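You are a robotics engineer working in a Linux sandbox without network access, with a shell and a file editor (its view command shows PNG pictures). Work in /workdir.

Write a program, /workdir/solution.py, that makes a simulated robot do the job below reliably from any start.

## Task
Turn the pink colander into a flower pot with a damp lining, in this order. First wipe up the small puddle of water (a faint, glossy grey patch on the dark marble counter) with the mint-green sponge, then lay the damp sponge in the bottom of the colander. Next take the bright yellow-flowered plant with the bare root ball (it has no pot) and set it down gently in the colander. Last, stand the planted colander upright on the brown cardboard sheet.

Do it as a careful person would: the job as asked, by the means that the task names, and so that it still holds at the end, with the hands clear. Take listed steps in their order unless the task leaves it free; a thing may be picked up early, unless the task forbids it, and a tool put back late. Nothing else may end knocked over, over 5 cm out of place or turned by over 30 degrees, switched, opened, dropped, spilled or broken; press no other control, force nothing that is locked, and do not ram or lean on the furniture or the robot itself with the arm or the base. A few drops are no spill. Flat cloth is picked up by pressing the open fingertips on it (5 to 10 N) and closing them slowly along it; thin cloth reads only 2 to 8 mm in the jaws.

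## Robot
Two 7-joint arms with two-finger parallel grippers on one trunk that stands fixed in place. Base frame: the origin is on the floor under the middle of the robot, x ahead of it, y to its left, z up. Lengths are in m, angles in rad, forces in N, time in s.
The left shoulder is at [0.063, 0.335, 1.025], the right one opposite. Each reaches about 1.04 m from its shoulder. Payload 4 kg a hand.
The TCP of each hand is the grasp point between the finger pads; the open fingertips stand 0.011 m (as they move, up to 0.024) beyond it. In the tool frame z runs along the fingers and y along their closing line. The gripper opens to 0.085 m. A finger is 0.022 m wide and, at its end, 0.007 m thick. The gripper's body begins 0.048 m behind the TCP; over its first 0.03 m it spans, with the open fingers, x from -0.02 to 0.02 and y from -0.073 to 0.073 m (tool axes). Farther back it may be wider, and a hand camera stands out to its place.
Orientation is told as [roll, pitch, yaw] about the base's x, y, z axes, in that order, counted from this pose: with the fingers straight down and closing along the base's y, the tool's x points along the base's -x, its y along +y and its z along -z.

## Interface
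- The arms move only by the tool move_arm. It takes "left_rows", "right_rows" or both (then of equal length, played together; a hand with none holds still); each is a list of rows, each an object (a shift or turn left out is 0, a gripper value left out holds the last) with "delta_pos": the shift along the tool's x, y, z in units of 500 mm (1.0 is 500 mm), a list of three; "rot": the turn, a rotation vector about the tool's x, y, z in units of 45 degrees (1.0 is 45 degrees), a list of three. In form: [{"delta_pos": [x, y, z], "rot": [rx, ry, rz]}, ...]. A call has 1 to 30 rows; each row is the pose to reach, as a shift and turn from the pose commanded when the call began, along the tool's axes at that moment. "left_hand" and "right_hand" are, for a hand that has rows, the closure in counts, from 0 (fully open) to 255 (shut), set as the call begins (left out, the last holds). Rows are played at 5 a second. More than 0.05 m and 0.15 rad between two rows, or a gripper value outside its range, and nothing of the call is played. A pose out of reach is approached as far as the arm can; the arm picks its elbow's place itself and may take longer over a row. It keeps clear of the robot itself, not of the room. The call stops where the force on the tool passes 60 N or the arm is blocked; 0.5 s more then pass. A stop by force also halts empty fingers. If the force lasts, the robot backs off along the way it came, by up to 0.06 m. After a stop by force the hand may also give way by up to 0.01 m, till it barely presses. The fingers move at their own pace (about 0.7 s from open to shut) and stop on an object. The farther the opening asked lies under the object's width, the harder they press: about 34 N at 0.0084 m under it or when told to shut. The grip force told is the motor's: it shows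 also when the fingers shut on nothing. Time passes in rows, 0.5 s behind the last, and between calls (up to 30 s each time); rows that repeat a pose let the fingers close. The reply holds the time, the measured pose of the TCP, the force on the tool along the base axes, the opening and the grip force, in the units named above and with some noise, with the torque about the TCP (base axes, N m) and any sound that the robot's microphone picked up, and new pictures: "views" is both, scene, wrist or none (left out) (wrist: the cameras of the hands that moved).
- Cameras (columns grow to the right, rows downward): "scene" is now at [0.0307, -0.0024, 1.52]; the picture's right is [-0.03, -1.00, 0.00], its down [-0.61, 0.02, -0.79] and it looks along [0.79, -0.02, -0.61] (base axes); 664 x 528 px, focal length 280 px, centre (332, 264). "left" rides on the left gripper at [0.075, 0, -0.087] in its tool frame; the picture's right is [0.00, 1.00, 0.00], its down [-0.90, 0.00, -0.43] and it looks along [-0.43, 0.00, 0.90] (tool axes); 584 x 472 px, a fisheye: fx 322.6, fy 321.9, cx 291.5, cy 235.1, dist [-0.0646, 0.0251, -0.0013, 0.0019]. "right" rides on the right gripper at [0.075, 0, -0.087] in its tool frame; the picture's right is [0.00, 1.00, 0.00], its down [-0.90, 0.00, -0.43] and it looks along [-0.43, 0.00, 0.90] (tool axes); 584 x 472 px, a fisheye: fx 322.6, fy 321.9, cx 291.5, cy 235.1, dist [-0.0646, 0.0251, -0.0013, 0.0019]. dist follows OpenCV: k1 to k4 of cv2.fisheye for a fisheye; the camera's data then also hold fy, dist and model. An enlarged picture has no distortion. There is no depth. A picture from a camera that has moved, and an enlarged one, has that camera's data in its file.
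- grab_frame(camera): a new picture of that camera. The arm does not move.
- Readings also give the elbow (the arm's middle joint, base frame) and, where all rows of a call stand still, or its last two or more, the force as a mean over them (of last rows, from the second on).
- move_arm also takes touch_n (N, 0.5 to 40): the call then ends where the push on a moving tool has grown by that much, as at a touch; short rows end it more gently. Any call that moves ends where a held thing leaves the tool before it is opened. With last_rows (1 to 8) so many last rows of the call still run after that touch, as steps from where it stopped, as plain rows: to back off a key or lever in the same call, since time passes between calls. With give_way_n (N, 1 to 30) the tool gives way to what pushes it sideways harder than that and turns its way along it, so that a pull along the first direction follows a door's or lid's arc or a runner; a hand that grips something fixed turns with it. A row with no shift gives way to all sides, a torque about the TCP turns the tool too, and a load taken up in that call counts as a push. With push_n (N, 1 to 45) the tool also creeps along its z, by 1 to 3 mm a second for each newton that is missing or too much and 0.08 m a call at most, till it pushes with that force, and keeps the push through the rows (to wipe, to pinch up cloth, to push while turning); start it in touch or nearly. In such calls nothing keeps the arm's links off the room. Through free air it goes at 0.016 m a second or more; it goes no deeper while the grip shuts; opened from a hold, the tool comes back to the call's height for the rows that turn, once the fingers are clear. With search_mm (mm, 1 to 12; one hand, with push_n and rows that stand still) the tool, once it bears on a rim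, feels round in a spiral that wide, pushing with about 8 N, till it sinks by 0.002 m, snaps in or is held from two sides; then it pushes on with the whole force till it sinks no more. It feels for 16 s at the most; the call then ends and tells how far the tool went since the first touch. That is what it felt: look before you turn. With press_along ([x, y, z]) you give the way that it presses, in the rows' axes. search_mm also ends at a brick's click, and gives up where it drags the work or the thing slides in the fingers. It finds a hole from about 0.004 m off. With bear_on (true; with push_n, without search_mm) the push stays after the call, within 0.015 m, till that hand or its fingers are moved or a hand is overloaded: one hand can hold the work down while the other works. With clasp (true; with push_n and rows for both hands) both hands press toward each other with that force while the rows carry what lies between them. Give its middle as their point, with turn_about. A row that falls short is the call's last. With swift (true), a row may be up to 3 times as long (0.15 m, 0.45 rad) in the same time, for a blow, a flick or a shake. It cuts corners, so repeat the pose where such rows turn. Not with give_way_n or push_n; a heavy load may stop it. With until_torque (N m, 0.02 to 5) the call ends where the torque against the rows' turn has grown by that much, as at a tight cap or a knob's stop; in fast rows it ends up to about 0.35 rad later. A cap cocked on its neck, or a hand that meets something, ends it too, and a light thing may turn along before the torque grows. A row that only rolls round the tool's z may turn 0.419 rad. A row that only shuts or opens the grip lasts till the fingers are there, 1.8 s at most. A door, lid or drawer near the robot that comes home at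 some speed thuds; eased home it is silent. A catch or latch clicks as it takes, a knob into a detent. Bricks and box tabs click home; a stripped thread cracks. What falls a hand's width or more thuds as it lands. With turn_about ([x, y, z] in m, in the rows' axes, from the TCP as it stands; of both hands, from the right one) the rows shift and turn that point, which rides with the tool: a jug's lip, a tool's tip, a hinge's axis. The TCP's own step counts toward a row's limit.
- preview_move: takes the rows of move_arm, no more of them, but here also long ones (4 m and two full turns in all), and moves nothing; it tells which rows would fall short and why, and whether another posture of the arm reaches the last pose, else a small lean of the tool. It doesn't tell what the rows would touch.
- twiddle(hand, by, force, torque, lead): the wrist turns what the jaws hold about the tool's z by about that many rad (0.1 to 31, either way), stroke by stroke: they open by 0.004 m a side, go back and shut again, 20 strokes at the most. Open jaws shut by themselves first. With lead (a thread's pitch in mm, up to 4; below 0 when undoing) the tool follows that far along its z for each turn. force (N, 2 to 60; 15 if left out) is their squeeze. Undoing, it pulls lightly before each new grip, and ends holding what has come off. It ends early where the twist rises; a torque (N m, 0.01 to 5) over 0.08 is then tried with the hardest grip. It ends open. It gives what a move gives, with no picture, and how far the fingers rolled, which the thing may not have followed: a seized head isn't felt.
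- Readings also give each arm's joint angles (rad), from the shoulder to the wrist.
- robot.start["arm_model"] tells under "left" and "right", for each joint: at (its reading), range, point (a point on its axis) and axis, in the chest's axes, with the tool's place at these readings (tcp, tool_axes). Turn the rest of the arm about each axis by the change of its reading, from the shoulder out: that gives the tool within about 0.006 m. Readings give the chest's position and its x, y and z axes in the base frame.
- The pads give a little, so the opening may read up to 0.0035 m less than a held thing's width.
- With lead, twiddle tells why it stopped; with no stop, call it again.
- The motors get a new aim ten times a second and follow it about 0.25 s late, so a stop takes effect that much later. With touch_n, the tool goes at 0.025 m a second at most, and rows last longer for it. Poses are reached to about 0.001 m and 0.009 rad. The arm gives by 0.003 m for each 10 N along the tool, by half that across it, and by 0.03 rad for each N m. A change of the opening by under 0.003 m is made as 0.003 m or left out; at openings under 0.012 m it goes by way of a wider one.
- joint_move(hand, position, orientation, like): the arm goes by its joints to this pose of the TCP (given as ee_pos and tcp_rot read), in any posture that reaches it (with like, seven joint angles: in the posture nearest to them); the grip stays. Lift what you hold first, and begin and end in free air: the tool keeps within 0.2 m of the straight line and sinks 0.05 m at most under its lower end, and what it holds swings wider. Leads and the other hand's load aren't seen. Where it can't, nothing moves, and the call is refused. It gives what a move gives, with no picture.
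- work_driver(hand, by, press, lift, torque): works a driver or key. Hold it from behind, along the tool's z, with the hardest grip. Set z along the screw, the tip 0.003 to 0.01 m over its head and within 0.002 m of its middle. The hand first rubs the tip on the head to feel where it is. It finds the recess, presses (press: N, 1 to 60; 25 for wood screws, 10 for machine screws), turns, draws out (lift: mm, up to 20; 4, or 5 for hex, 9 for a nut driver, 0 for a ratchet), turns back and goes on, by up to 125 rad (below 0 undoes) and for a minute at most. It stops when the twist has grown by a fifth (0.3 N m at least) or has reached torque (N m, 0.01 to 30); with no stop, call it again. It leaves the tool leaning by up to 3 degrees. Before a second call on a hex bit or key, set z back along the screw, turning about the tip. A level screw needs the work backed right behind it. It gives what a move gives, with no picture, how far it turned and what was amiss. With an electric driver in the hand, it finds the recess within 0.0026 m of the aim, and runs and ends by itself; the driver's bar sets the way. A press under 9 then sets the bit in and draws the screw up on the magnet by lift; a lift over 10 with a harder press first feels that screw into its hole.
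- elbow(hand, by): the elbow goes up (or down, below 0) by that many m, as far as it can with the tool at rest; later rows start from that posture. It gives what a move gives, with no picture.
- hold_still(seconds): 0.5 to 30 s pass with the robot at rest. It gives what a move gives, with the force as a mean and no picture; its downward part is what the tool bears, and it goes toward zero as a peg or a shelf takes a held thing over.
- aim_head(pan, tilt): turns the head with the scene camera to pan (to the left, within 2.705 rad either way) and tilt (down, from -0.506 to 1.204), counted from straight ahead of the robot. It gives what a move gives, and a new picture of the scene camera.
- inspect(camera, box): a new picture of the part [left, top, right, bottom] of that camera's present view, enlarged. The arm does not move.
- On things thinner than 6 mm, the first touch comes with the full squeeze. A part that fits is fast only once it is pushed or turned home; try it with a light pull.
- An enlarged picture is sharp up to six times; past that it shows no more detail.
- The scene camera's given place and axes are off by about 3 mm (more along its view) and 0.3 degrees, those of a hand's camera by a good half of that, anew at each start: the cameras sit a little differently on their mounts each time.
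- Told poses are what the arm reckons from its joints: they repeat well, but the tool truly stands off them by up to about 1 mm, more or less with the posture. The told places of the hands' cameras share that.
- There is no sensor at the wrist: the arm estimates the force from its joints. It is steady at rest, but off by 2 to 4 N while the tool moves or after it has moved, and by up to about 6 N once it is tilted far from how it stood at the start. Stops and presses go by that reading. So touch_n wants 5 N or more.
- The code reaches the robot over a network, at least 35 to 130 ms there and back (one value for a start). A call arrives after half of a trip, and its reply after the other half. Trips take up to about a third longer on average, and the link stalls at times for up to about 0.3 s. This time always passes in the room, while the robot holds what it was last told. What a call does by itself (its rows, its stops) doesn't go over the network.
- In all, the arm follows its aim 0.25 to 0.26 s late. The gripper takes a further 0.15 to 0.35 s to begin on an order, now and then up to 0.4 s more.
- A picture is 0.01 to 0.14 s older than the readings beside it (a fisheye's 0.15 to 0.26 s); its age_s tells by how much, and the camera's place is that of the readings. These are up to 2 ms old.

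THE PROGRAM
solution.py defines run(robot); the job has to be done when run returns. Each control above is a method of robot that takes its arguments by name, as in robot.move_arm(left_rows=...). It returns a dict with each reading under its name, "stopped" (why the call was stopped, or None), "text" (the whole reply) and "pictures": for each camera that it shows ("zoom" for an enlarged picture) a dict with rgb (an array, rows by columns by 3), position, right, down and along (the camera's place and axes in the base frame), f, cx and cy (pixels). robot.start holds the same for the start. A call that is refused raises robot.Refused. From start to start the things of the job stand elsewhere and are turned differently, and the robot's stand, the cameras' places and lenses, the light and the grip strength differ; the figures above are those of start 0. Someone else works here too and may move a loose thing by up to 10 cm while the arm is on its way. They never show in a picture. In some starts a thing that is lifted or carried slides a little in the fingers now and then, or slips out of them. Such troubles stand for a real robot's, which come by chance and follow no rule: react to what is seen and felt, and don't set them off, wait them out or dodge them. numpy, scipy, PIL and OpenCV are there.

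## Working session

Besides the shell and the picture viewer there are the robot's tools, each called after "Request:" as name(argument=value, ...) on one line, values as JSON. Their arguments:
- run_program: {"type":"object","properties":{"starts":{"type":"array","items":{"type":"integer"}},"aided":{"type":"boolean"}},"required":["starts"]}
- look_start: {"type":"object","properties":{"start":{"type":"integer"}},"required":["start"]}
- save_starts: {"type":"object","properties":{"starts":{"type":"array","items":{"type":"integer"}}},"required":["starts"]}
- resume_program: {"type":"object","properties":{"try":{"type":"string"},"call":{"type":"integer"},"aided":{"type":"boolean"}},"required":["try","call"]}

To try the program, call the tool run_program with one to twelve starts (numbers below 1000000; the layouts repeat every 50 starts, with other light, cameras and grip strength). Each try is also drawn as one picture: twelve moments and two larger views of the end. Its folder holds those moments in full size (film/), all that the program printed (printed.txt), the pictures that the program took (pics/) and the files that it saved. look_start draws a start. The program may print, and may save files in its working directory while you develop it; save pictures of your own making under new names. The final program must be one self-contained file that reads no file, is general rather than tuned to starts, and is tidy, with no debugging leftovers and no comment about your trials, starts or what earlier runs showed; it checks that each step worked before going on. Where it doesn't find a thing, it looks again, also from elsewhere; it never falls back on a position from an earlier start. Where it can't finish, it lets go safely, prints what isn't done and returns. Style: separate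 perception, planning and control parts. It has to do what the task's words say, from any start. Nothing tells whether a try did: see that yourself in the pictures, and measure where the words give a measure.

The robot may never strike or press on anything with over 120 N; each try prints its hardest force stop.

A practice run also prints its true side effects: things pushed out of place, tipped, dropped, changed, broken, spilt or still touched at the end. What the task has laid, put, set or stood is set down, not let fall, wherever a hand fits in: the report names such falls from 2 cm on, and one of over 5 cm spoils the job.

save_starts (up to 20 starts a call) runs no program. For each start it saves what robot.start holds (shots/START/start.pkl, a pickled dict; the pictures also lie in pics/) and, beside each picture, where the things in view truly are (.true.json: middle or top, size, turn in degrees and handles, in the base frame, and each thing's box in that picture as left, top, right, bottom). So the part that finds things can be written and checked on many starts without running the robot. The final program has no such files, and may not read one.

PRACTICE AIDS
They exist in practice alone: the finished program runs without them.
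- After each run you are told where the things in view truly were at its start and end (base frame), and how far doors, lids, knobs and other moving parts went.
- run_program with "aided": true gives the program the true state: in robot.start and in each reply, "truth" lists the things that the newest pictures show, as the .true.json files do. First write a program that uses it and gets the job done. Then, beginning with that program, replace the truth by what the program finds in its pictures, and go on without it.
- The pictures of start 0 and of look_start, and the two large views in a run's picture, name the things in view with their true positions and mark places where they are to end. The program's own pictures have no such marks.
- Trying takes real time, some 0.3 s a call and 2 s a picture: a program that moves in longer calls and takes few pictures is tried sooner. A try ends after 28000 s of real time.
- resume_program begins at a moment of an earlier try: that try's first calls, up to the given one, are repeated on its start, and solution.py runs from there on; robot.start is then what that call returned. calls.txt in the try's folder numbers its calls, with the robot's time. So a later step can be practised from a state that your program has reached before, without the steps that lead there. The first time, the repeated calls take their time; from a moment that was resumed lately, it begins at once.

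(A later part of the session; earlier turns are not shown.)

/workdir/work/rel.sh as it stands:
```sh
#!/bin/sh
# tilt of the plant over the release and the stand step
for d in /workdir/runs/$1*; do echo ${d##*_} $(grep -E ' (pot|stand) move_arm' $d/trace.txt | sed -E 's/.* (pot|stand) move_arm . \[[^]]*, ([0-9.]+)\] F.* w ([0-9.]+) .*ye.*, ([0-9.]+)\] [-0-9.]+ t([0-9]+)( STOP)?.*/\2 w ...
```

Request:
run_program(starts=[5,6,8,9,11,12], aided=true)

```text
start 5: the program ran to its end; ended at 239 s after 118 calls; force stops 0; side effects: none; picture: runs/031_start5/film.png
truly, at the start (base frame, m): mint sponge middle [0.55, -0.42, 0.922]; colander middle [0.557, -0.184, 0.976], turned -3.0 degrees; yellow kalanchoe middle [0.595, 0.334, 1.023], turned 147.0 degrees; spray card top [0.87, -0.038, 0.913], turned 90.0 degrees
truly, at the end (base frame, m): mint sponge middle [0.88, -0.032, 0.961]; colander middle [0.881, -0.032, 0.98], turned -43.0 degrees; yellow kalanchoe middle [0.867, -0.035, 1.083], turned 109.0 degrees; spray card top [0.87, -0.038, 0.913], turned 90.0 degrees; rain boot middle [0.28, -1.0, 1.096], turned -70.0 degrees; lid middle [0.51, -0.85, 1.087], turned 90.0 degrees; spray paint can middle [0.51, -0.85, 0.998], turned 90.0 degrees; cream kalanchoe middle [0.551, 0.648, 1.032], turned 90.0 degrees
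truly, parts that move: plant mister trigger turns from 0 (shut) to 20 (open) degrees: -0 at the start, -0 to -0 on the way, -0 at the end
done
END min[0.88, -0.032, 0.961] tNone col[0.881, -0.032, 0.98] t0 yel[0.867, -0.035, 1.083] t1

start 6: the program ran to its end; ended at 243 s after 118 calls; force stops 0; side effects: none; picture: runs/031_start6/film.png
truly, at the start (base frame, m): mint sponge middle [0.55, -0.37, 0.922]; colander middle [0.534, -0.009, 0.976], turned 72.0 degrees; yellow kalanchoe middle [0.491, 0.309, 1.023], turned 142.0 degrees; spray card top [0.887, 0.015, 0.913], turned 94.0 degrees
truly, at the end (base frame, m): mint sponge middle [0.882, 0.017, 0.961]; colander middle [0.885, 0.018, 0.98], turned 76.0 degrees; yellow kalanchoe middle [0.885, 0.001, 1.083], turned 155.0 degrees; spray card top [0.887, 0.015, 0.913], turned 94.0 degrees; rain boot middle [0.28, -0.95, 1.096], turned -70.0 degrees; lid middle [0.51, -0.8, 1.087], turned 90.0 degrees; spray paint can middle [0.51, -0.8, 0.998], turned 90.0 degrees; cream kalanchoe middle [0.551, 0.698, 1.032], turned 90.0 degrees
truly, parts that move: plant mister trigger turns from 0 (shut) to 20 (open) degrees: -0 at the start, -0 to -0 on the way, -0 at the end
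done
END min[0.882, 0.017, 0.961] tNone col[0.885, 0.018, 0.98] t0 yel[0.885, 0.001, 1.083] t4

start 8: the program ran to its end; ended at 243 s after 116 calls; force stops 0; side effects: none; picture: runs/031_start8/film.png
truly, at the start (base frame, m): mint sponge middle [0.5, -0.37, 0.922]; colander middle [0.469, -0.07, 0.976], turned -109.0 degrees; yellow kalanchoe middle [0.634, 0.395, 1.023], turned 108.0 degrees; spray card top [0.86, 0.098, 0.913], turned -178.0 degrees
truly, at the end (base frame, m): mint sponge middle [0.854, 0.092, 0.961]; colander middle [0.854, 0.095, 0.98], turned -114.0 degrees; yellow kalanchoe middle [0.837, 0.091, 1.083], turned 123.0 degrees; spray card top [0.86, 0.098, 0.913], turned -178.0 degrees; lid middle [0.46, -0.8, 1.087], turned 90.0 degrees; rain boot middle [0.23, -0.95, 1.096], turned -70.0 degrees; spray paint can middle [0.46, -0.8, 0.998], turned 90.0 degrees; cream kalanchoe middle [0.501, 0.698, 1.032], turned 90.0 degrees; orange mini rose middle [0.503, 0.818, 1.043], turned 90.0 degrees; nursery pot middle [0.514, 0.696, 0.958], turned 90.0 degrees
truly, parts that move: plant mister trigger turns from 0 (shut) to 20 (open) degrees: -0 at the start, -0 to -0 on the way, -0 at the end
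done
END min[0.854, 0.092, 0.961] tNone col[0.854, 0.095, 0.98] t0 yel[0.837, 0.091, 1.083] t4

start 9: the program ran to its end; ended at 229 s after 115 calls; force stops 0; side effects: none; picture: runs/031_start9/film.png
truly, at the start (base frame, m): mint sponge middle [0.5, -0.37, 0.922]; colander middle [0.479, -0.059, 0.976], turned -6.0 degrees; yellow kalanchoe middle [0.571, 0.353, 1.023], turned -32.0 degrees; spray card top [0.851, 0.155, 0.913], turned -101.0 degrees
truly, at the end (base frame, m): mint sponge middle [0.844, 0.161, 0.961]; colander middle [0.848, 0.16, 0.98], turned 40.0 degrees; yellow kalanchoe middle [0.842, 0.173, 1.085], turned 33.0 degrees; spray card top [0.851, 0.155, 0.913], turned -101.0 degrees; lid middle [0.46, -0.8, 1.087], turned 90.0 degrees; rain boot middle [0.23, -0.95, 1.096], turned -70.0 degrees; spray paint can middle [0.46, -0.8, 0.998], turned 90.0 degrees; cream kalanchoe middle [0.501, 0.698, 1.032], turned 90.0 degrees; nursery pot middle [0.514, 0.696, 0.958], turned 90.0 degrees
truly, parts that move: plant mister trigger turns from 0 (shut) to 20 (open) degrees: -0 at the start, -0 to -0 on the way, -0 at the end; kitchen scale tare button slides from 0 (shut) to 2 (open) mm: -0 at the start, -0 to -0 on the way, -0 at the end
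done
END min[0.844, 0.161, 0.961] tNone col[0.848, 0.16, 0.98] t0 yel[0.842, 0.173, 1.085] t6

start 11: the program ran to its end; ended at 183 s after 91 calls; force stops 0; side effects: none; picture: runs/031_start11/film.png
truly, at the start (base frame, m): mint sponge middle [0.45, -0.32, 0.922]; colander middle [0.419, 0.065, 0.976], turned 91.0 degrees; yellow kalanchoe middle [0.414, 0.423, 1.023], turned 68.0 degrees; spray card top [0.808, 0.089, 0.913], turned 1.0 degrees
truly, at the end (base frame, m): mint sponge middle [0.412, 0.053, 0.958]; colander middle [0.414, 0.056, 0.976], turned 90.0 degrees; yellow kalanchoe middle [0.416, 0.147, 1.059], turned 62.0 degrees; spray card top [0.808, 0.089, 0.913], turned 1.0 degrees; lid middle [0.41, -0.75, 1.087], turned 90.0 degrees; rain boot middle [0.18, -0.9, 1.096], turned -70.0 degrees; spray paint can middle [0.41, -0.75, 0.998], turned 90.0 degrees; cream kalanchoe middle [0.451, 0.748, 1.032], turned 90.0 degrees; nursery pot middle [0.464, 0.635, 0.958], turned 90.0 degrees; nursery pot middle [0.464, 0.746, 0.958], turned 90.0 degrees; orange mini rose middle [0.453, 0.868, 1.043], turned 90.0 degrees; leopard print shoe middle [0.46, -0.61, 0.931], turned 65.0 degrees; nursery pot middle [0.464, 0.857, 0.958], turned 90.0 degrees; flower box middle [0.525, 0.746, 0.979], turned 90.0 degrees
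not written
END min[0.412, 0.053, 0.958] tNone col[0.414, 0.056, 0.976] t0 yel[0.416, 0.147, 1.059] t48

start 12: the program ran to its end; ended at 189 s after 92 calls; force stops 0; side effects: none; picture: runs/031_start12/film.png
truly, at the start (base frame, m): mint sponge middle [0.45, -0.37, 0.922]; colander middle [0.428, 0.026, 0.976], turned 77.0 degrees; yellow kalanchoe middle [0.507, 0.42, 1.023], turned -108.0 degrees; spray card top [0.805, 0.102, 0.913], turned 91.0 degrees
truly, at the end (base frame, m): mint sponge middle [0.426, 0.023, 0.958]; colander middle [0.427, 0.023, 0.976], turned 77.0 degrees; yellow kalanchoe middle [0.48, 0.092, 1.055], turned -80.0 degrees; spray card top [0.805, 0.102, 0.913], turned 91.0 degrees; lid middle [0.41, -0.8, 1.087], turned 90.0 degrees; rain boot middle [0.18, -0.95, 1.096], turned -70.0 degrees; spray paint can middle [0.41, -0.8, 0.998], turned 90.0 degrees; cream kalanchoe middle [0.451, 0.698, 1.032], turned 90.0 degrees; nursery pot middle [0.464, 0.696, 0.958], turned 90.0 degrees; nursery pot middle [0.464, 0.585, 0.958], turned 90.0 degrees; nursery pot middle [0.464, 0.807, 0.958], turned 90.0 degrees; leopard print shoe middle [0.46, -0.66, 0.931], turned 65.0 degrees; flower box middle [0.525, 0.696, 0.979], turned 90.0 degrees
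not written
END min[0.426, 0.023, 0.958] tNone col[0.427, 0.023, 0.976] t0 yel[0.48, 0.092, 1.055] t51
```

```bash
cd /workdir/work && python st.py 031; ./rel.sh 031
```

```text
31_start11 44 sp off 1,2 z0.963 tilt 0,0 
31_start11 78 sp off -3,-0 z0.956 tilt 4,-3 | pl mid 77,36 z1.059 t48 rel353
31_start12 45 sp off 0,1 z0.963 tilt 1,1 
31_start12 79 sp off -0,1 z0.956 tilt 2,-4 | pl mid 76,-5 z1.055 t51 rel145
031_start5 44 sp off -1,0 z0.963 tilt 1,0 
031_start5 78 sp off -2,0 z0.954 tilt 1,0 | pl mid 2,8 z1.080 t3 rel260
031_start5 109 sp off -1,0 z0.953 tilt 1,0 | pl mid 0,2 z1.079 t1 rel261
031_start6 44 sp off -1,2 z0.963 tilt 1,0 
031_start6 78 sp off -2,3 z0.954 tilt 1,-1 | pl mid 1,-8 z1.080 t4 rel261
031_start6 109 sp off -3,3 z0.953 tilt 1,-1 | pl mid 1,-7 z1.079 t4 rel262
031_start8 44 sp off -1,-1 z0.963 tilt 2,2 
031_start8 78 sp off -1,-1 z0.954 tilt 1,0 | pl mid 2,7 z1.080 t4 rel294
031_start8 109 sp off -2,-1 z0.954 tilt 1,0 | pl mid 1,6 z1.079 t4 rel293
031_start9 44 sp off 3,4 z0.963 tilt -1,-1 
031_start9 78 sp off 3,3 z0.958 tilt 3,-1 | pl mid -0,-3 z1.082 t6 rel73
031_start9 108 sp off 3,4 z0.958 tilt 3,-0 | pl mid -0,-2 z1.081 t6 rel72
start11 0203 w784 z093 t19 | 0207 w851 z072 t42 | 0411 w851 z059 t48 | 0286 w851 z059 t48 STOP | 0539 w851 z059 t48 | 1027 w851 z059 t48 | 2027 w851 z059 t48 |
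start12 02 w819 z073 t31 | 02 w853 z055 t50 | 041 w853 z055 t51 | 0222 w853 z055 t51 | 0525 w853 z055 t51 | 1019 w853 z055 t51 | 2018 w853 z055 t51 |
start5 0219 w804 z093 t15 STOP | 0224 w852 z086 t17 | 0429 w852 z085 t11 | 0241 w852 z085 t11 | 0552 w852 z08 t3 | 1043 w852 z08 t3 | 2045 w852 z08 t3 | 2802 w453 z08 t3 | 0635 w453 z08 t3 | 0083 w453 z08 t3 | 0076 w036 z08 t2 | 0262 w036 z102 t3 | 0283 w036 z103 t3 | 0105 w036 z085 t3 | 0103 w399 z083 t1 | 0846 w399 z083 t1 |
start6 0201 w806 z092 t16 | 0199 w851 z087 t18 | 0407 w851 z084 t13 | 025 w851 z083 t14 STOP | 0533 w851 z079 t9 | 101 w851 z08 t4 | 2033 w851 z08 t4 | 2798 w452 z08 t4 | 0632 w452 z08 t4 | 0076 w452 z08 t4 | 0074 w042 z08 t3 | 027 w046 z102 t2 | 025 w046 z099 t2 | 011 w046 z085 t2 | 0117 w399 z083 t4 | 0855 w399 z083 t4 |
start8 0198 w813 z09 t14 | 0197 w851 z086 t16 | 0413 w851 z083 t11 | 0216 w851 z08 t11 | 0523 w851 z08 t4 | 1014 w851 z08 t4 | 2016 w851 z08 t4 | 2803 w451 z08 t4 | 0637 w451 z08 t4 | 0082 w451 z08 t4 | 008 w04 z08 t4 | 0257 w045 z099 t5 | 0291 w045 z101 t4 | 0267 w045 z098 t4 | 0113 w045 z084 t5 | 0108 w4 z083 t4 | 0825 w4 z083 t4 |
start9 0193 w813 z084 t12 | 0194 w853 z082 t13 | 0411 w853 z082 t6 | 0363 w853 z08 t7 STOP | 0517 w853 z082 t6 | 1013 w853 z082 t6 | 2013 w853 z082 t6 | 28 w451 z082 t6 | 0629 w451 z082 t6 | 0089 w451 z082 t6 | 0081 w048 z082 t5 | 0267 w048 z104 t4 | 0261 w048 z102 t4 | 0113 w048 z087 t5 | 0092 w399 z085 t6 | 0832 w399 z085 t6 |
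```

```bash
cd /workdir/work; wc -l src/*.py; cat src/a_head.py
```

```text
  122 src/a_head.py
  361 src/b_see.py
  281 src/c_plan.py
  113 src/d_ctl.py
  317 src/e_job.py
 1194 total
"""Wipe up the puddle, line the colander with the sponge, plant it and stand it on the cardboard."""
from dataclasses import dataclass

import cv2
import numpy as np
from scipy.optimize import minimize
from scipy.spatial.transform import Rotation

# ------------------------------------------------------------------ the things and their measures

COUNTER = 0.91                  # height of the work top
WORK_AREA = (0.30, 1.06, -0.66, 0.62)   # x and y bounds of what the arms can work on

SPONGE_LENGTH, SPONGE_WIDTH, SPONGE_HEIGHT = 0.096, 0.064, 0.024
SHEET_LENGTH, SHEET_WIDTH, SHEET_HEIGHT = 0.36, 0.30, 0.003

RIM_RADIUS, RIM_HEIGHT = 0.1205, 0.130
HANDLE_REACH, HANDLE_HALF = 0.137, 0.030
FOOT_RADIUS = 0.072
LINING_HEIGHT = 0.041           # underside of the sponge in the colander, over the colander's foot
BED_HEIGHT = 0.059              # and its top, once the plant weighs on it

BALL_FOOT, BALL_TOP, BALL_HEIGHT = 0.033, 0.0425, 0.070     # radii and height of the root ball
BLOOM_REACH, CROWN_RADIUS = 0.16, 0.08      # from the ball's middle to the flowers; round the leaves
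UPRIGHT = np.radians(13)        # a plant that leans less than this stands

UP = np.array([0.0, 0.0, 1.0])


# ------------------------------------------------------------------ geometry

def level(angle):
    """The level unit vector (or vectors) with that bearing."""
    return np.stack([np.cos(angle), np.sin(angle), np.zeros_like(angle)], -1)


def bearing(vector):
    return float(np.arctan2(vector[1], vector[0]))


def wrap(angle, period=2 * np.pi):
    return (angle + period / 2) % period - period / 2


def at_height(point, z):
    return np.array([point[0], point[1], z], float)


def gap(a, b):
    """Level distance between two points."""
    return float(np.hypot(a[0] - b[0], a[1] - b[1]))


def unit(vector):
    return vector / max(np.linalg.norm(vector), 1e-9)


def best_of(options):
    """The option of least cost among pairs of cost and option, or None."""
    return min(options, key=lambda entry: entry[0])[1] if options else None


def turn(axis, angle):
    return Rotation.from_euler(axis, angle).as_matrix()


def angle_between(a, b):
    """Size of the turn between two orientations."""
    return float(Rotation.from_matrix(a.T @ b).magnitude())


def tilt_to(axis):
    """The shortest turn that takes the vertical to that axis."""
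    return Rotation.from_rotvec(unit(np.cross(UP, axis)) * np.arccos(np.clip(axis[2], -1, 1))).as_matrix()


FINGERS_DOWN = np.diag([1.0, -1.0, -1.0])       # hand camera ahead, jaws closing sideways


def hand_axes(heading, lean=0.0, roll=0.0):
    """Tool axes with the fingers swung from straight down toward the heading by lean."""
    return turn('z', heading) @ turn('y', -lean) @ FINGERS_DOWN @ turn('z', roll)


@dataclass
class Pose:
    """Place and axes of a tool."""
    point: np.ndarray
    axes: np.ndarray

    def shifted(self, shift):
        return Pose(self.point + shift, self.axes)

    def raised_to(self, z):
        return Pose(at_height(self.point, z), self.axes)

    def backed(self, distance):
        return self.shifted(-distance * self.axes[:, 2])

    def toward(self, other, share):
        whole = Rotation.from_matrix(self.axes.T @ other.axes).as_rotvec()
        return Pose(self.point + share * (other.point - self.point),
                    self.axes @ Rotation.from_rotvec(share * whole).as_matrix())


@dataclass
class Spot:
    """Where a thing stands: the middle of its underside, and the bearing of its long axis if known."""
    place: np.ndarray
    yaw: float = None


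@dataclass
class Plant:
    """The middle of the root ball, and the direction from there to the flowers."""
    ball: np.ndarray
    axis: np.ndarray

    @property
    def tilt(self):
        return float(np.arccos(np.clip(self.axis[2], -1, 1)))
```

```bash
cd /workdir/work; cat src/b_see.py
```

```text
# ------------------------------------------------------------------ perception: pictures

class View:
    """One picture: its camera's geometry and its colours as logarithmic ratios."""

    def __init__(self, picture):
        self.origin = np.array(picture['position'], float)
        self.axes = np.array([picture['right'], picture['down'], picture['along']], float)
        self.focal = np.array([picture['f'], picture.get('fy', picture['f'])], float)
        self.centre = np.array([picture['cx'], picture['cy']], float)
        self.lens = picture['dist'] if picture.get('model') == 'fisheye' else None
        logs = np.log(cv2.GaussianBlur(np.asarray(picture['rgb'], np.float32), (0, 0), 0.8) + 3)
        self.light = logs.mean(2)
        self.red = logs[..., 0] - logs[..., 1]
        self.yellow = logs[..., 1] - logs[..., 2]
        self.shade = cv2.morphologyEx(self.light, cv2.MORPH_OPEN, np.ones((5, 5)))      # without roots and veins
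        self.size = np.array(self.light.shape[::-1])

    def project(self, points):
        """Pixels of points in the base frame."""
        local = (np.asarray(points, float) - self.origin) @ self.axes.T
        across, depth = local[..., :2], local[..., 2:]
        if self.lens is None:
            return self.centre + self.focal * across / np.maximum(depth, 1e-4)
        radius = np.linalg.norm(across, axis=-1, keepdims=True) + 1e-9
        off = np.arctan2(radius, depth)
        bent = off * (1 + sum(k * off ** (2 * i + 2) for i, k in enumerate(self.lens)))
        return self.centre + self.focal * bent * across / radius

    def sample(self, image, points, outside=np.nan):
        """Values of an image of this view at a two-dimensional array of points."""
        pixels = np.clip(self.project(points), -9, 9999).astype(np.float32)
        values = cv2.remap(image.astype(np.float32), pixels[..., 0], pixels[..., 1], cv2.INTER_LINEAR,
                           borderMode=cv2.BORDER_REPLICATE)
        return np.where(((pixels >= 0) & (pixels <= self.size - 1)).all(-1), values, outside).astype(np.float32)

    def box(self, centre, half):
        """The part of the picture that holds a ball of that radius, for enlarging."""
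        corners = self.project(centre + half * np.array([[1, 1], [-1, -1]]) @ self.axes[:2])
        low, high = corners.min(0), corners.max(0)
        span = np.minimum((high - low).max() * self.size / self.size.min(), self.size)
        low = np.clip((low + high - span) / 2, 0, self.size - span)
        return [int(v) for v in (*low, *(low + span))]

    def above_fingers(self):
        """The part of a hand's picture that its own fingers never cover."""
        rows = np.indices(self.light.shape)[0]
        return (rows < self.centre[1] + 0.07 * self.focal[1]) | (self.lens is None)

    def mint(self):
        return (self.red < -0.2) & (self.yellow > -0.04) & (self.yellow < 0.33) & (self.light > 3.4)

    def pink(self):
        return (self.red - self.yellow > 0.14) & (self.yellow < 0.05) & (self.red < 0.42) & (self.light > 3.8)

    def leaf(self):
        return (self.red < -0.15) & (self.yellow > 0.3)

    def bloom(self):
        return (self.yellow > 0.8) & (self.red > 0.04) & (self.red < 0.42) & (self.light > 3.6)


class Grid:
    """A level raster over the counter: rows run along x, columns along y."""

    def __init__(self, bounds, cell):
        self.cell = cell
        self.corner = np.array([bounds[0], bounds[2]])
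        self.xy = np.stack(np.meshgrid(np.arange(*bounds[:2], cell), np.arange(*bounds[2:], cell), indexing='ij'), -1)

    @classmethod
    def around(cls, centre, half, cell):
        return cls((centre[0] - half, centre[0] + half, centre[1] - half, centre[1] + half), cell)

    @classmethod
    def search(cls, near, half, cell):
        """The neighbourhood of a point, or the whole work area without one."""
        return cls(WORK_AREA, cell) if near is None else cls.around(near, half, cell)

    def points(self, z):
        return np.dstack([self.xy, np.full(self.xy.shape[:2], z)])

    def offsets(self, half):
        """x and y of the cells of a square kernel."""
        steps = np.arange(-int(half / self.cell), int(half / self.cell) + 1) * self.cell
        return np.meshgrid(steps, steps, indexing='ij')

    def peak(self, score):
        index = np.unravel_index(np.argmax(score), score.shape)
        return self.xy[index], float(score[index])


def mean_under(image, kernel):
    """The image's mean under a kernel's mask, at every cell."""
    kernel = kernel.astype(np.float32)
    return cv2.filter2D(image.astype(np.float32), -1, kernel / kernel.sum(), borderType=cv2.BORDER_CONSTANT)


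def climb(score, guess, steps):
    """Parameters near the guess that maximise a score, and that score."""
    steps = np.asarray(steps, float)
    simplex = np.vstack([np.zeros(len(steps)), np.eye(len(steps))])
    best = minimize(lambda v: -score(guess + v * steps), simplex[0], method='Nelder-Mead',
                    options=dict(initial_simplex=simplex, xatol=0.03, fatol=1e-4, maxfev=80 * len(steps)))
    return guess + best.x * steps, -float(best.fun)


def marble_colour(view):
    """Median lightness, redness and yellowness of the bare counter in a view."""
    points = Grid(WORK_AREA, 0.01).points(COUNTER)
    light, red, yellow = (view.sample(image, points) for image in (view.light, view.red, view.yellow))
    grey = (abs(red - 0.1) < 0.15) & (abs(yellow - 0.07) < 0.12)
    if grey.sum() < 10:
        return float(np.median(view.light)), 0.1, 0.07
    dark = grey & (light < np.percentile(light[grey], 30) + 0.35)
    return tuple(float(np.median(values[dark])) for values in (light, red, yellow))


# ------------------------------------------------------------------ perception: things

def find_sponge(view, near=None, floor=COUNTER):
    """The sponge's footprint is what its outline covers on both its upper and its lower plane."""
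    grid = Grid.search(near, 0.2, 0.002 if near is None else 0.001)
    mint = view.mint()
    footprint = np.minimum(*(view.sample(mint, grid.points(z), 0)
                             for z in (floor + 0.003, floor + SPONGE_HEIGHT - 0.002))) > 0.5
    outlines, _ = cv2.findContours(footprint.astype(np.uint8), cv2.RETR_EXTERNAL, cv2.CHAIN_APPROX_NONE)
    if not outlines:
        return None
    outline = max(outlines, key=cv2.contourArea)
    corners = cv2.boxPoints(cv2.minAreaRect(outline))[:, ::-1] * grid.cell + grid.corner
    short, long = sorted([corners[1] - corners[0], corners[2] - corners[1]], key=np.linalg.norm)
    if abs(np.linalg.norm(long) - SPONGE_LENGTH) > 0.022 or abs(np.linalg.norm(short) - SPONGE_WIDTH) > 0.018:
        return None
    return Spot(at_height(corners.mean(0), floor), bearing(long))


def find_rim(view, near=None, floor=COUNTER):
    """The middle of the colander's foot, from the circle that is pink inside and not outside."""
    pink = view.pink()
    z = floor + RIM_HEIGHT
    grid = Grid.search(near, 0.3, 0.004)
    radius = np.hypot(*grid.offsets(0.14))
    seen = view.sample(pink, grid.points(z), 0)
    guess, score = grid.peak(mean_under(seen, (radius > 0.098) & (radius < 0.116))
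                             - mean_under(seen, (radius > 0.122) & (radius < 0.136)))
    if score < 0.25:
        return None
    soft = cv2.GaussianBlur(pink.astype(np.float32), (0, 0), 1.0)
    radii = RIM_RADIUS - 0.003 + np.array([-0.007, -0.005, -0.003, -0.001, 0.001, 0.002, 0.003, 0.005])
    rings = (radii[:, None, None] * level(np.linspace(0, 2 * np.pi, 120, endpoint=False))).reshape(-1, 3)

    def fit(centres):
        values = view.sample(soft, np.reshape(centres, (-1, 1, 3)) + rings, 0).reshape(-1, 2, 4, 120).mean(2)
        return np.mean(np.maximum(values[:, 0] - values[:, 1], 0) ** 2, 1)

    nearby = Grid.around(guess, 0.07, 0.004)
    guess, _ = nearby.peak(fit(nearby.points(z)).reshape(nearby.xy.shape[:2]))
    return at_height(climb(lambda centre: fit(at_height(centre, z))[0], guess, [0.003, 0.003])[0], floor)


def colander_strays(view, place):
    """Whether much of the pink in a view lies outside the outline of a colander at that place."""
    circle = level(np.linspace(0, 2 * np.pi, 48, endpoint=False))
    profile = ((FOOT_RADIUS + 0.01, 0.0), (0.11, 0.07), (RIM_RADIUS + 0.006, RIM_HEIGHT))
    outline = cv2.convexHull(view.project(np.vstack([place + r * circle + z * UP for r, z in profile])).astype(np.int32))
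    inside = cv2.fillConvexPoly(np.zeros(view.light.shape, np.uint8), outline, 1) > 0
    pink = cv2.morphologyEx(view.pink().astype(np.uint8), cv2.MORPH_OPEN, np.ones((3, 3))) > 0
    if not pink.any():
        return True
    pink &= view.light > np.percentile(view.light[pink], 75) - 0.55         # not its dim mirror image
    return (pink & ~inside).sum() > 0.03 * pink.sum()


def find_handles(view, place):
    """Bearing of the line through the colander's two handles: bright steel bars beside the rim."""
    light, red, yellow = marble_colour(view)
    steel = (view.light > light + 0.2) & (abs(view.red - red + 0.06) < 0.09) & (view.yellow < yellow + 0.03)
    yaws = np.radians(np.arange(0, 360, 2.0))
    bars = np.linspace(-HANDLE_HALF, HANDLE_HALF, 21)[:, None] * level(yaws + np.pi / 2)[:, None]

    def share(reach):
        return view.sample(steel, place + RIM_HEIGHT * UP + reach * level(yaws)[:, None] + bars, 0).mean(1)

    score = np.mean([share(HANDLE_REACH + d) for d in (-0.002, 0, 0.002)], 0) - share(HANDLE_REACH + 0.012)
    both = np.maximum(score, 0).reshape(2, -1).sum(0)
    if both.max() < 0.55:
        return None
    return bearing(np.maximum(both - 0.7 * both.max(), 0) @ level(2 * yaws[:90])) / 2


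def find_sheet(view, near=None):
    """The cardboard: a rectangle of its size that is brown inside, with marble round it."""
    light, red, yellow = marble_colour(view)
    brown = (view.light > light + 0.3) & (abs(view.red - red - 0.07) < 0.08) & (abs(view.yellow - yellow - 0.17) < 0.09)
    marble = (view.light < light + 0.35) & (abs(view.red - red) < 0.12) & (abs(view.yellow - yellow) < 0.1)
    z = COUNTER + SHEET_HEIGHT
    grid = Grid(np.add(WORK_AREA, [0, 0.25, 0, 0]), 0.008) if near is None else Grid.around(near, 0.42, 0.008)
    is_brown, is_marble = (view.sample(mask, grid.points(z), 0) for mask in (brown, marble))
    x, y = grid.offsets(0.27)
    guesses = []
    for yaw in np.radians(np.arange(0, 180, 6.0)):
        beyond = np.maximum(abs(x * np.cos(yaw) + y * np.sin(yaw)) - SHEET_LENGTH / 2,
                            abs(y * np.cos(yaw) - x * np.sin(yaw)) - SHEET_WIDTH / 2)
        centre, score = grid.peak(mean_under(is_brown - 2 * is_marble, beyond < 0)
                                  + mean_under(0.5 * is_marble - 1.5 * is_brown, (beyond > 0) & (beyond < 0.03)))
        guesses.append((score, np.append(centre, yaw)))
    score, guess = max(guesses, key=lambda entry: entry[0])
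    if score < 0.45:
        return None
    contrast = cv2.GaussianBlur(brown.astype(np.float32) - marble, (0, 0), 1.0)
    run = np.linspace(-1, 1, 30)
    edge = np.concatenate([np.stack(pair, -1) for s in (-np.ones(30), np.ones(30)) for pair in ((run, s), (s, run))])
    margins = np.array([-0.007, -0.004, -0.0015, 0.0015, 0.004, 0.007])[:, None, None]
    frames = edge * (np.array([SHEET_LENGTH, SHEET_WIDTH]) / 2 + margins)

    def fit(pose):
        values = view.sample(contrast, at_height(pose, z) + frames @ turn('z', pose[2]).T[:2], 0)
        return values[:3].mean() - values[3:].mean()

    pose, _ = climb(fit, guess, [0.004, 0.004, 0.04])
    return Spot(at_height(pose, z), float(pose[2]))


def find_bloom(view, near=None, z=COUNTER + BALL_HEIGHT / 2 + BLOOM_REACH):
    """The middle of the largest bunch of bright yellow flowers, taken to be at height z."""
    grid = Grid.search(near, 0.3, 0.004)
    bloom = view.sample(view.bloom(), grid.points(z), 0)
    centre, share = grid.peak(mean_under(bloom, np.hypot(*grid.offsets(0.08)) < 0.07))
    if share < 0.08:
        return None
    weight = bloom * (np.linalg.norm(grid.xy - centre, axis=-1) < 0.1)
    return at_height((grid.xy * weight[..., None]).sum((0, 1)) / weight.sum(), z)


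def ball_contrast(view, plant, shifts):
    """For each shift of the plant: how well its ball's outline parts dark soil from something lighter."""
    circle = level(np.linspace(0, 2 * np.pi, 32, endpoint=False)) @ tilt_to(plant.axis).T
    half = BALL_HEIGHT / 2 * plant.axis
    corners = plant.ball + np.vstack([BALL_FOOT * circle - half, BALL_TOP * circle + half])
    order = cv2.convexHull(view.project(corners).astype(np.float32), returnPoints=False)[:, 0]
    hull = corners[np.append(order, order[0])]
    run = np.append(0, np.cumsum(np.linalg.norm(np.diff(hull, axis=0), axis=1)))
    edge = np.column_stack([np.interp(np.linspace(0, run[-1], 72, endpoint=False), run, c) for c in hull.T])
    outward = np.cross(np.roll(edge, -1, 0) - np.roll(edge, 1, 0), edge - view.origin)
    outward *= np.sign((outward * (edge - plant.ball)).sum()) / np.linalg.norm(outward, axis=1, keepdims=True)
    points = edge + np.reshape(shifts, (-1, 1, 3))
    bare = ~view.leaf()
    steps = [np.nan_to_num(view.sample(view.shade, points + width * outward) - view.sample(view.shade, points - width * outward))
             * view.sample(bare, points - width * outward, 0) for width in (0.0012, 0.0025, 0.005)]
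    return np.clip(np.array(steps) / 0.35, -0.5, 1).mean((0, 2))


def fit_ball(views, guess, half):
    """The plant shifted by up to half on the level so that its ball fits the views best, and how well."""
    def fit(plant, shifts):
        return np.mean([ball_contrast(view, plant, shifts) for view in views], 0)

    shifts = Grid.around((0, 0), half, 0.004).points(0.0).reshape(-1, 3)
    rough = Plant(guess.ball + shifts[np.argmax(fit(guess, shifts))], guess.axis)
    shift, score = climb(lambda xy: fit(rough, at_height(xy, 0.0))[0], np.zeros(2), [0.003, 0.003])
    return Plant(rough.ball + at_height(shift, 0.0), guess.axis), score


def crossing(origins, points):
    """The point nearest to the rays from these origins through these points."""
    across = [np.eye(3) - np.outer(ray, ray) for ray in map(unit, np.subtract(points, origins))]
    return np.linalg.solve(sum(across), sum(plane @ origin for plane, origin in zip(across, origins)))


def resting_plant(xy, lean, colander):
    """The plant whose ball rests at xy, on the counter or the lining; lean is its tilt as a level vector."""
    tilt = np.linalg.norm(lean)
    rise = BALL_HEIGHT / 2 * np.cos(tilt)
    floor = colander[2] + BED_HEIGHT if gap(xy, colander) < 0.1 else COUNTER
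    z = floor + max(BALL_FOOT * np.sin(tilt) + rise, BALL_TOP * np.sin(tilt) - rise)
    return Plant(at_height(xy, z), at_height(np.sin(tilt) * unit(lean), np.cos(tilt)))


def find_plant(views, near, colander):
    """The plant in any pose, or None: its flowers where the views agree, then the ball that goes with them."""
    sightings = [find_bloom(view, near, near[2]) for view in views]
    if any(point is None for point in sightings):
        return None
    bloom = crossing([view.origin for view in views], sightings)

    def fit(plant, shifts):
        apart = np.linalg.norm(plant.ball + BLOOM_REACH * plant.axis + shifts - bloom, axis=-1)
        return np.mean([ball_contrast(view, plant, shifts) for view in views], 0) - 60 * apart ** 2

    shifts = Grid.around((0, 0), 0.025, 0.005).points(0.0).reshape(-1, 3)
    guesses = []
    for tilt, count in zip(np.radians([0, 18, 38, 58, 81]), (1, 8, 14, 20, 24)):
        for lean in tilt * level(np.linspace(0, 2 * np.pi, count, endpoint=False))[:, :2]:
            plant = resting_plant(bloom[:2] - BLOOM_REACH * np.sin(tilt) * unit(lean), lean, colander)
            if abs(plant.ball[2] + BLOOM_REACH * np.cos(tilt) - bloom[2]) < 0.04:
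                scores = fit(plant, shifts)
                guesses.append((-scores.max(), np.append((plant.ball + shifts[scores.argmax()])[:2], lean)))
    if not guesses:
        return None
    pose, score = climb(lambda v: fit(resting_plant(v[:2], v[2:], colander), np.zeros((1, 3)))[0],
                        best_of(guesses), [0.004, 0.004, 0.1, 0.1])

    return resting_plant(pose[:2], pose[2:], colander) if score > 0.2 else None


def bare_places(view):
    """Places in the near half of the work area where nothing stands or lies."""
    light, red, yellow = marble_colour(view)
    grey = (abs(view.red - red) < 0.12) & (abs(view.yellow - yellow) < 0.1) & (abs(view.light - light) < 0.6)
    grid = Grid((0.40, 0.82, -0.5, 0.46), 0.01)
    share = mean_under(view.sample(grey, grid.points(COUNTER), 0), np.hypot(*grid.offsets(0.08)) < 0.08)
    return grid.points(COUNTER)[::4, ::4][share[::4, ::4] > 0.75]


def puddle_map(view, grid, size=0.026):
    """How much each cell looks like the middle of a wet patch of that radius; NaN where it is hidden.

    Water is smooth, a little lighter than the marble and greyer than the marble on every side.
    """
    points = grid.points(COUNTER)
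    light, red, yellow = (view.sample(image, points) - usual for image, usual
                          in zip((view.light, view.red, view.yellow), marble_colour(view)))
    marble = (abs(light) < 0.45) & (abs(red + yellow) < 0.22) & (abs(red - yellow) < 0.09)
    marble &= view.sample(view.above_fingers(), points, 0) > 0.5
    marble = cv2.erode(marble.astype(np.uint8), np.ones((3, 3))) > 0
    warmth, light = np.where(marble, red + yellow, 0), np.where(marble, light, 0)
    x, y = grid.offsets(size + 0.04)
    radius, sector = np.hypot(x, y), np.floor(np.arctan2(y, x) / (np.pi / 3)) % 6
    core, ring = radius < size, (radius > size + 0.016) & (radius < size + 0.036)

    def mean(image, kernel, least=0.4):
        share = mean_under(marble, kernel)
        return np.where(share > least, mean_under(image, kernel) / np.maximum(share, least), np.nan)

    def spread(image):
        return np.sqrt(np.maximum(mean(image ** 2, core) - mean(image, core) ** 2, 0))

    inside = mean(warmth, core, 0.8)
    drops = np.sort([mean(warmth, ring & (sector == k)) - inside for k in range(6)], 0)
    greyer = np.minimum((drops[0] + drops[2]) / 2, -inside)
    lighter = mean(light, core)
    misfit = np.maximum(abs(lighter - mean(light, ring) - 0.09) - 0.1, 0) + np.maximum(0.05 - lighter, 0)
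    cramped = np.maximum(0.75 - mean_under(marble | (view.sample(view.pink(), points, 0) > 0.5), ring), 0)
    return greyer - 0.6 * spread(warmth) - 0.3 * spread(light) - 0.4 * misfit - 0.15 * cramped


def find_puddle(views, near=None, size=0.026):
    """The patch that looks wet in every view that shows it (glare moves with the camera), or None."""
    grid = Grid.search(near, 0.13, 0.004)
    score = np.fmin.reduce([puddle_map(view, grid, size) for view in views])
    centre, clarity = grid.peak(np.nan_to_num(score, nan=-1.0))
    return at_height(centre, COUNTER) if clarity > 0.028 else None


def sponge_in_jaws(view, pose):
    """Whether a hand's own camera shows mint green just ahead of its jaws."""
    spots = np.stack(np.meshgrid(np.linspace(0.012, 0.03, 5), np.linspace(-0.015, 0.015, 5), [0.004]), -1)[:, :, 0]
    return view.sample(view.mint(), pose.point + spots @ pose.axes.T, 0).mean() > 0.5
```

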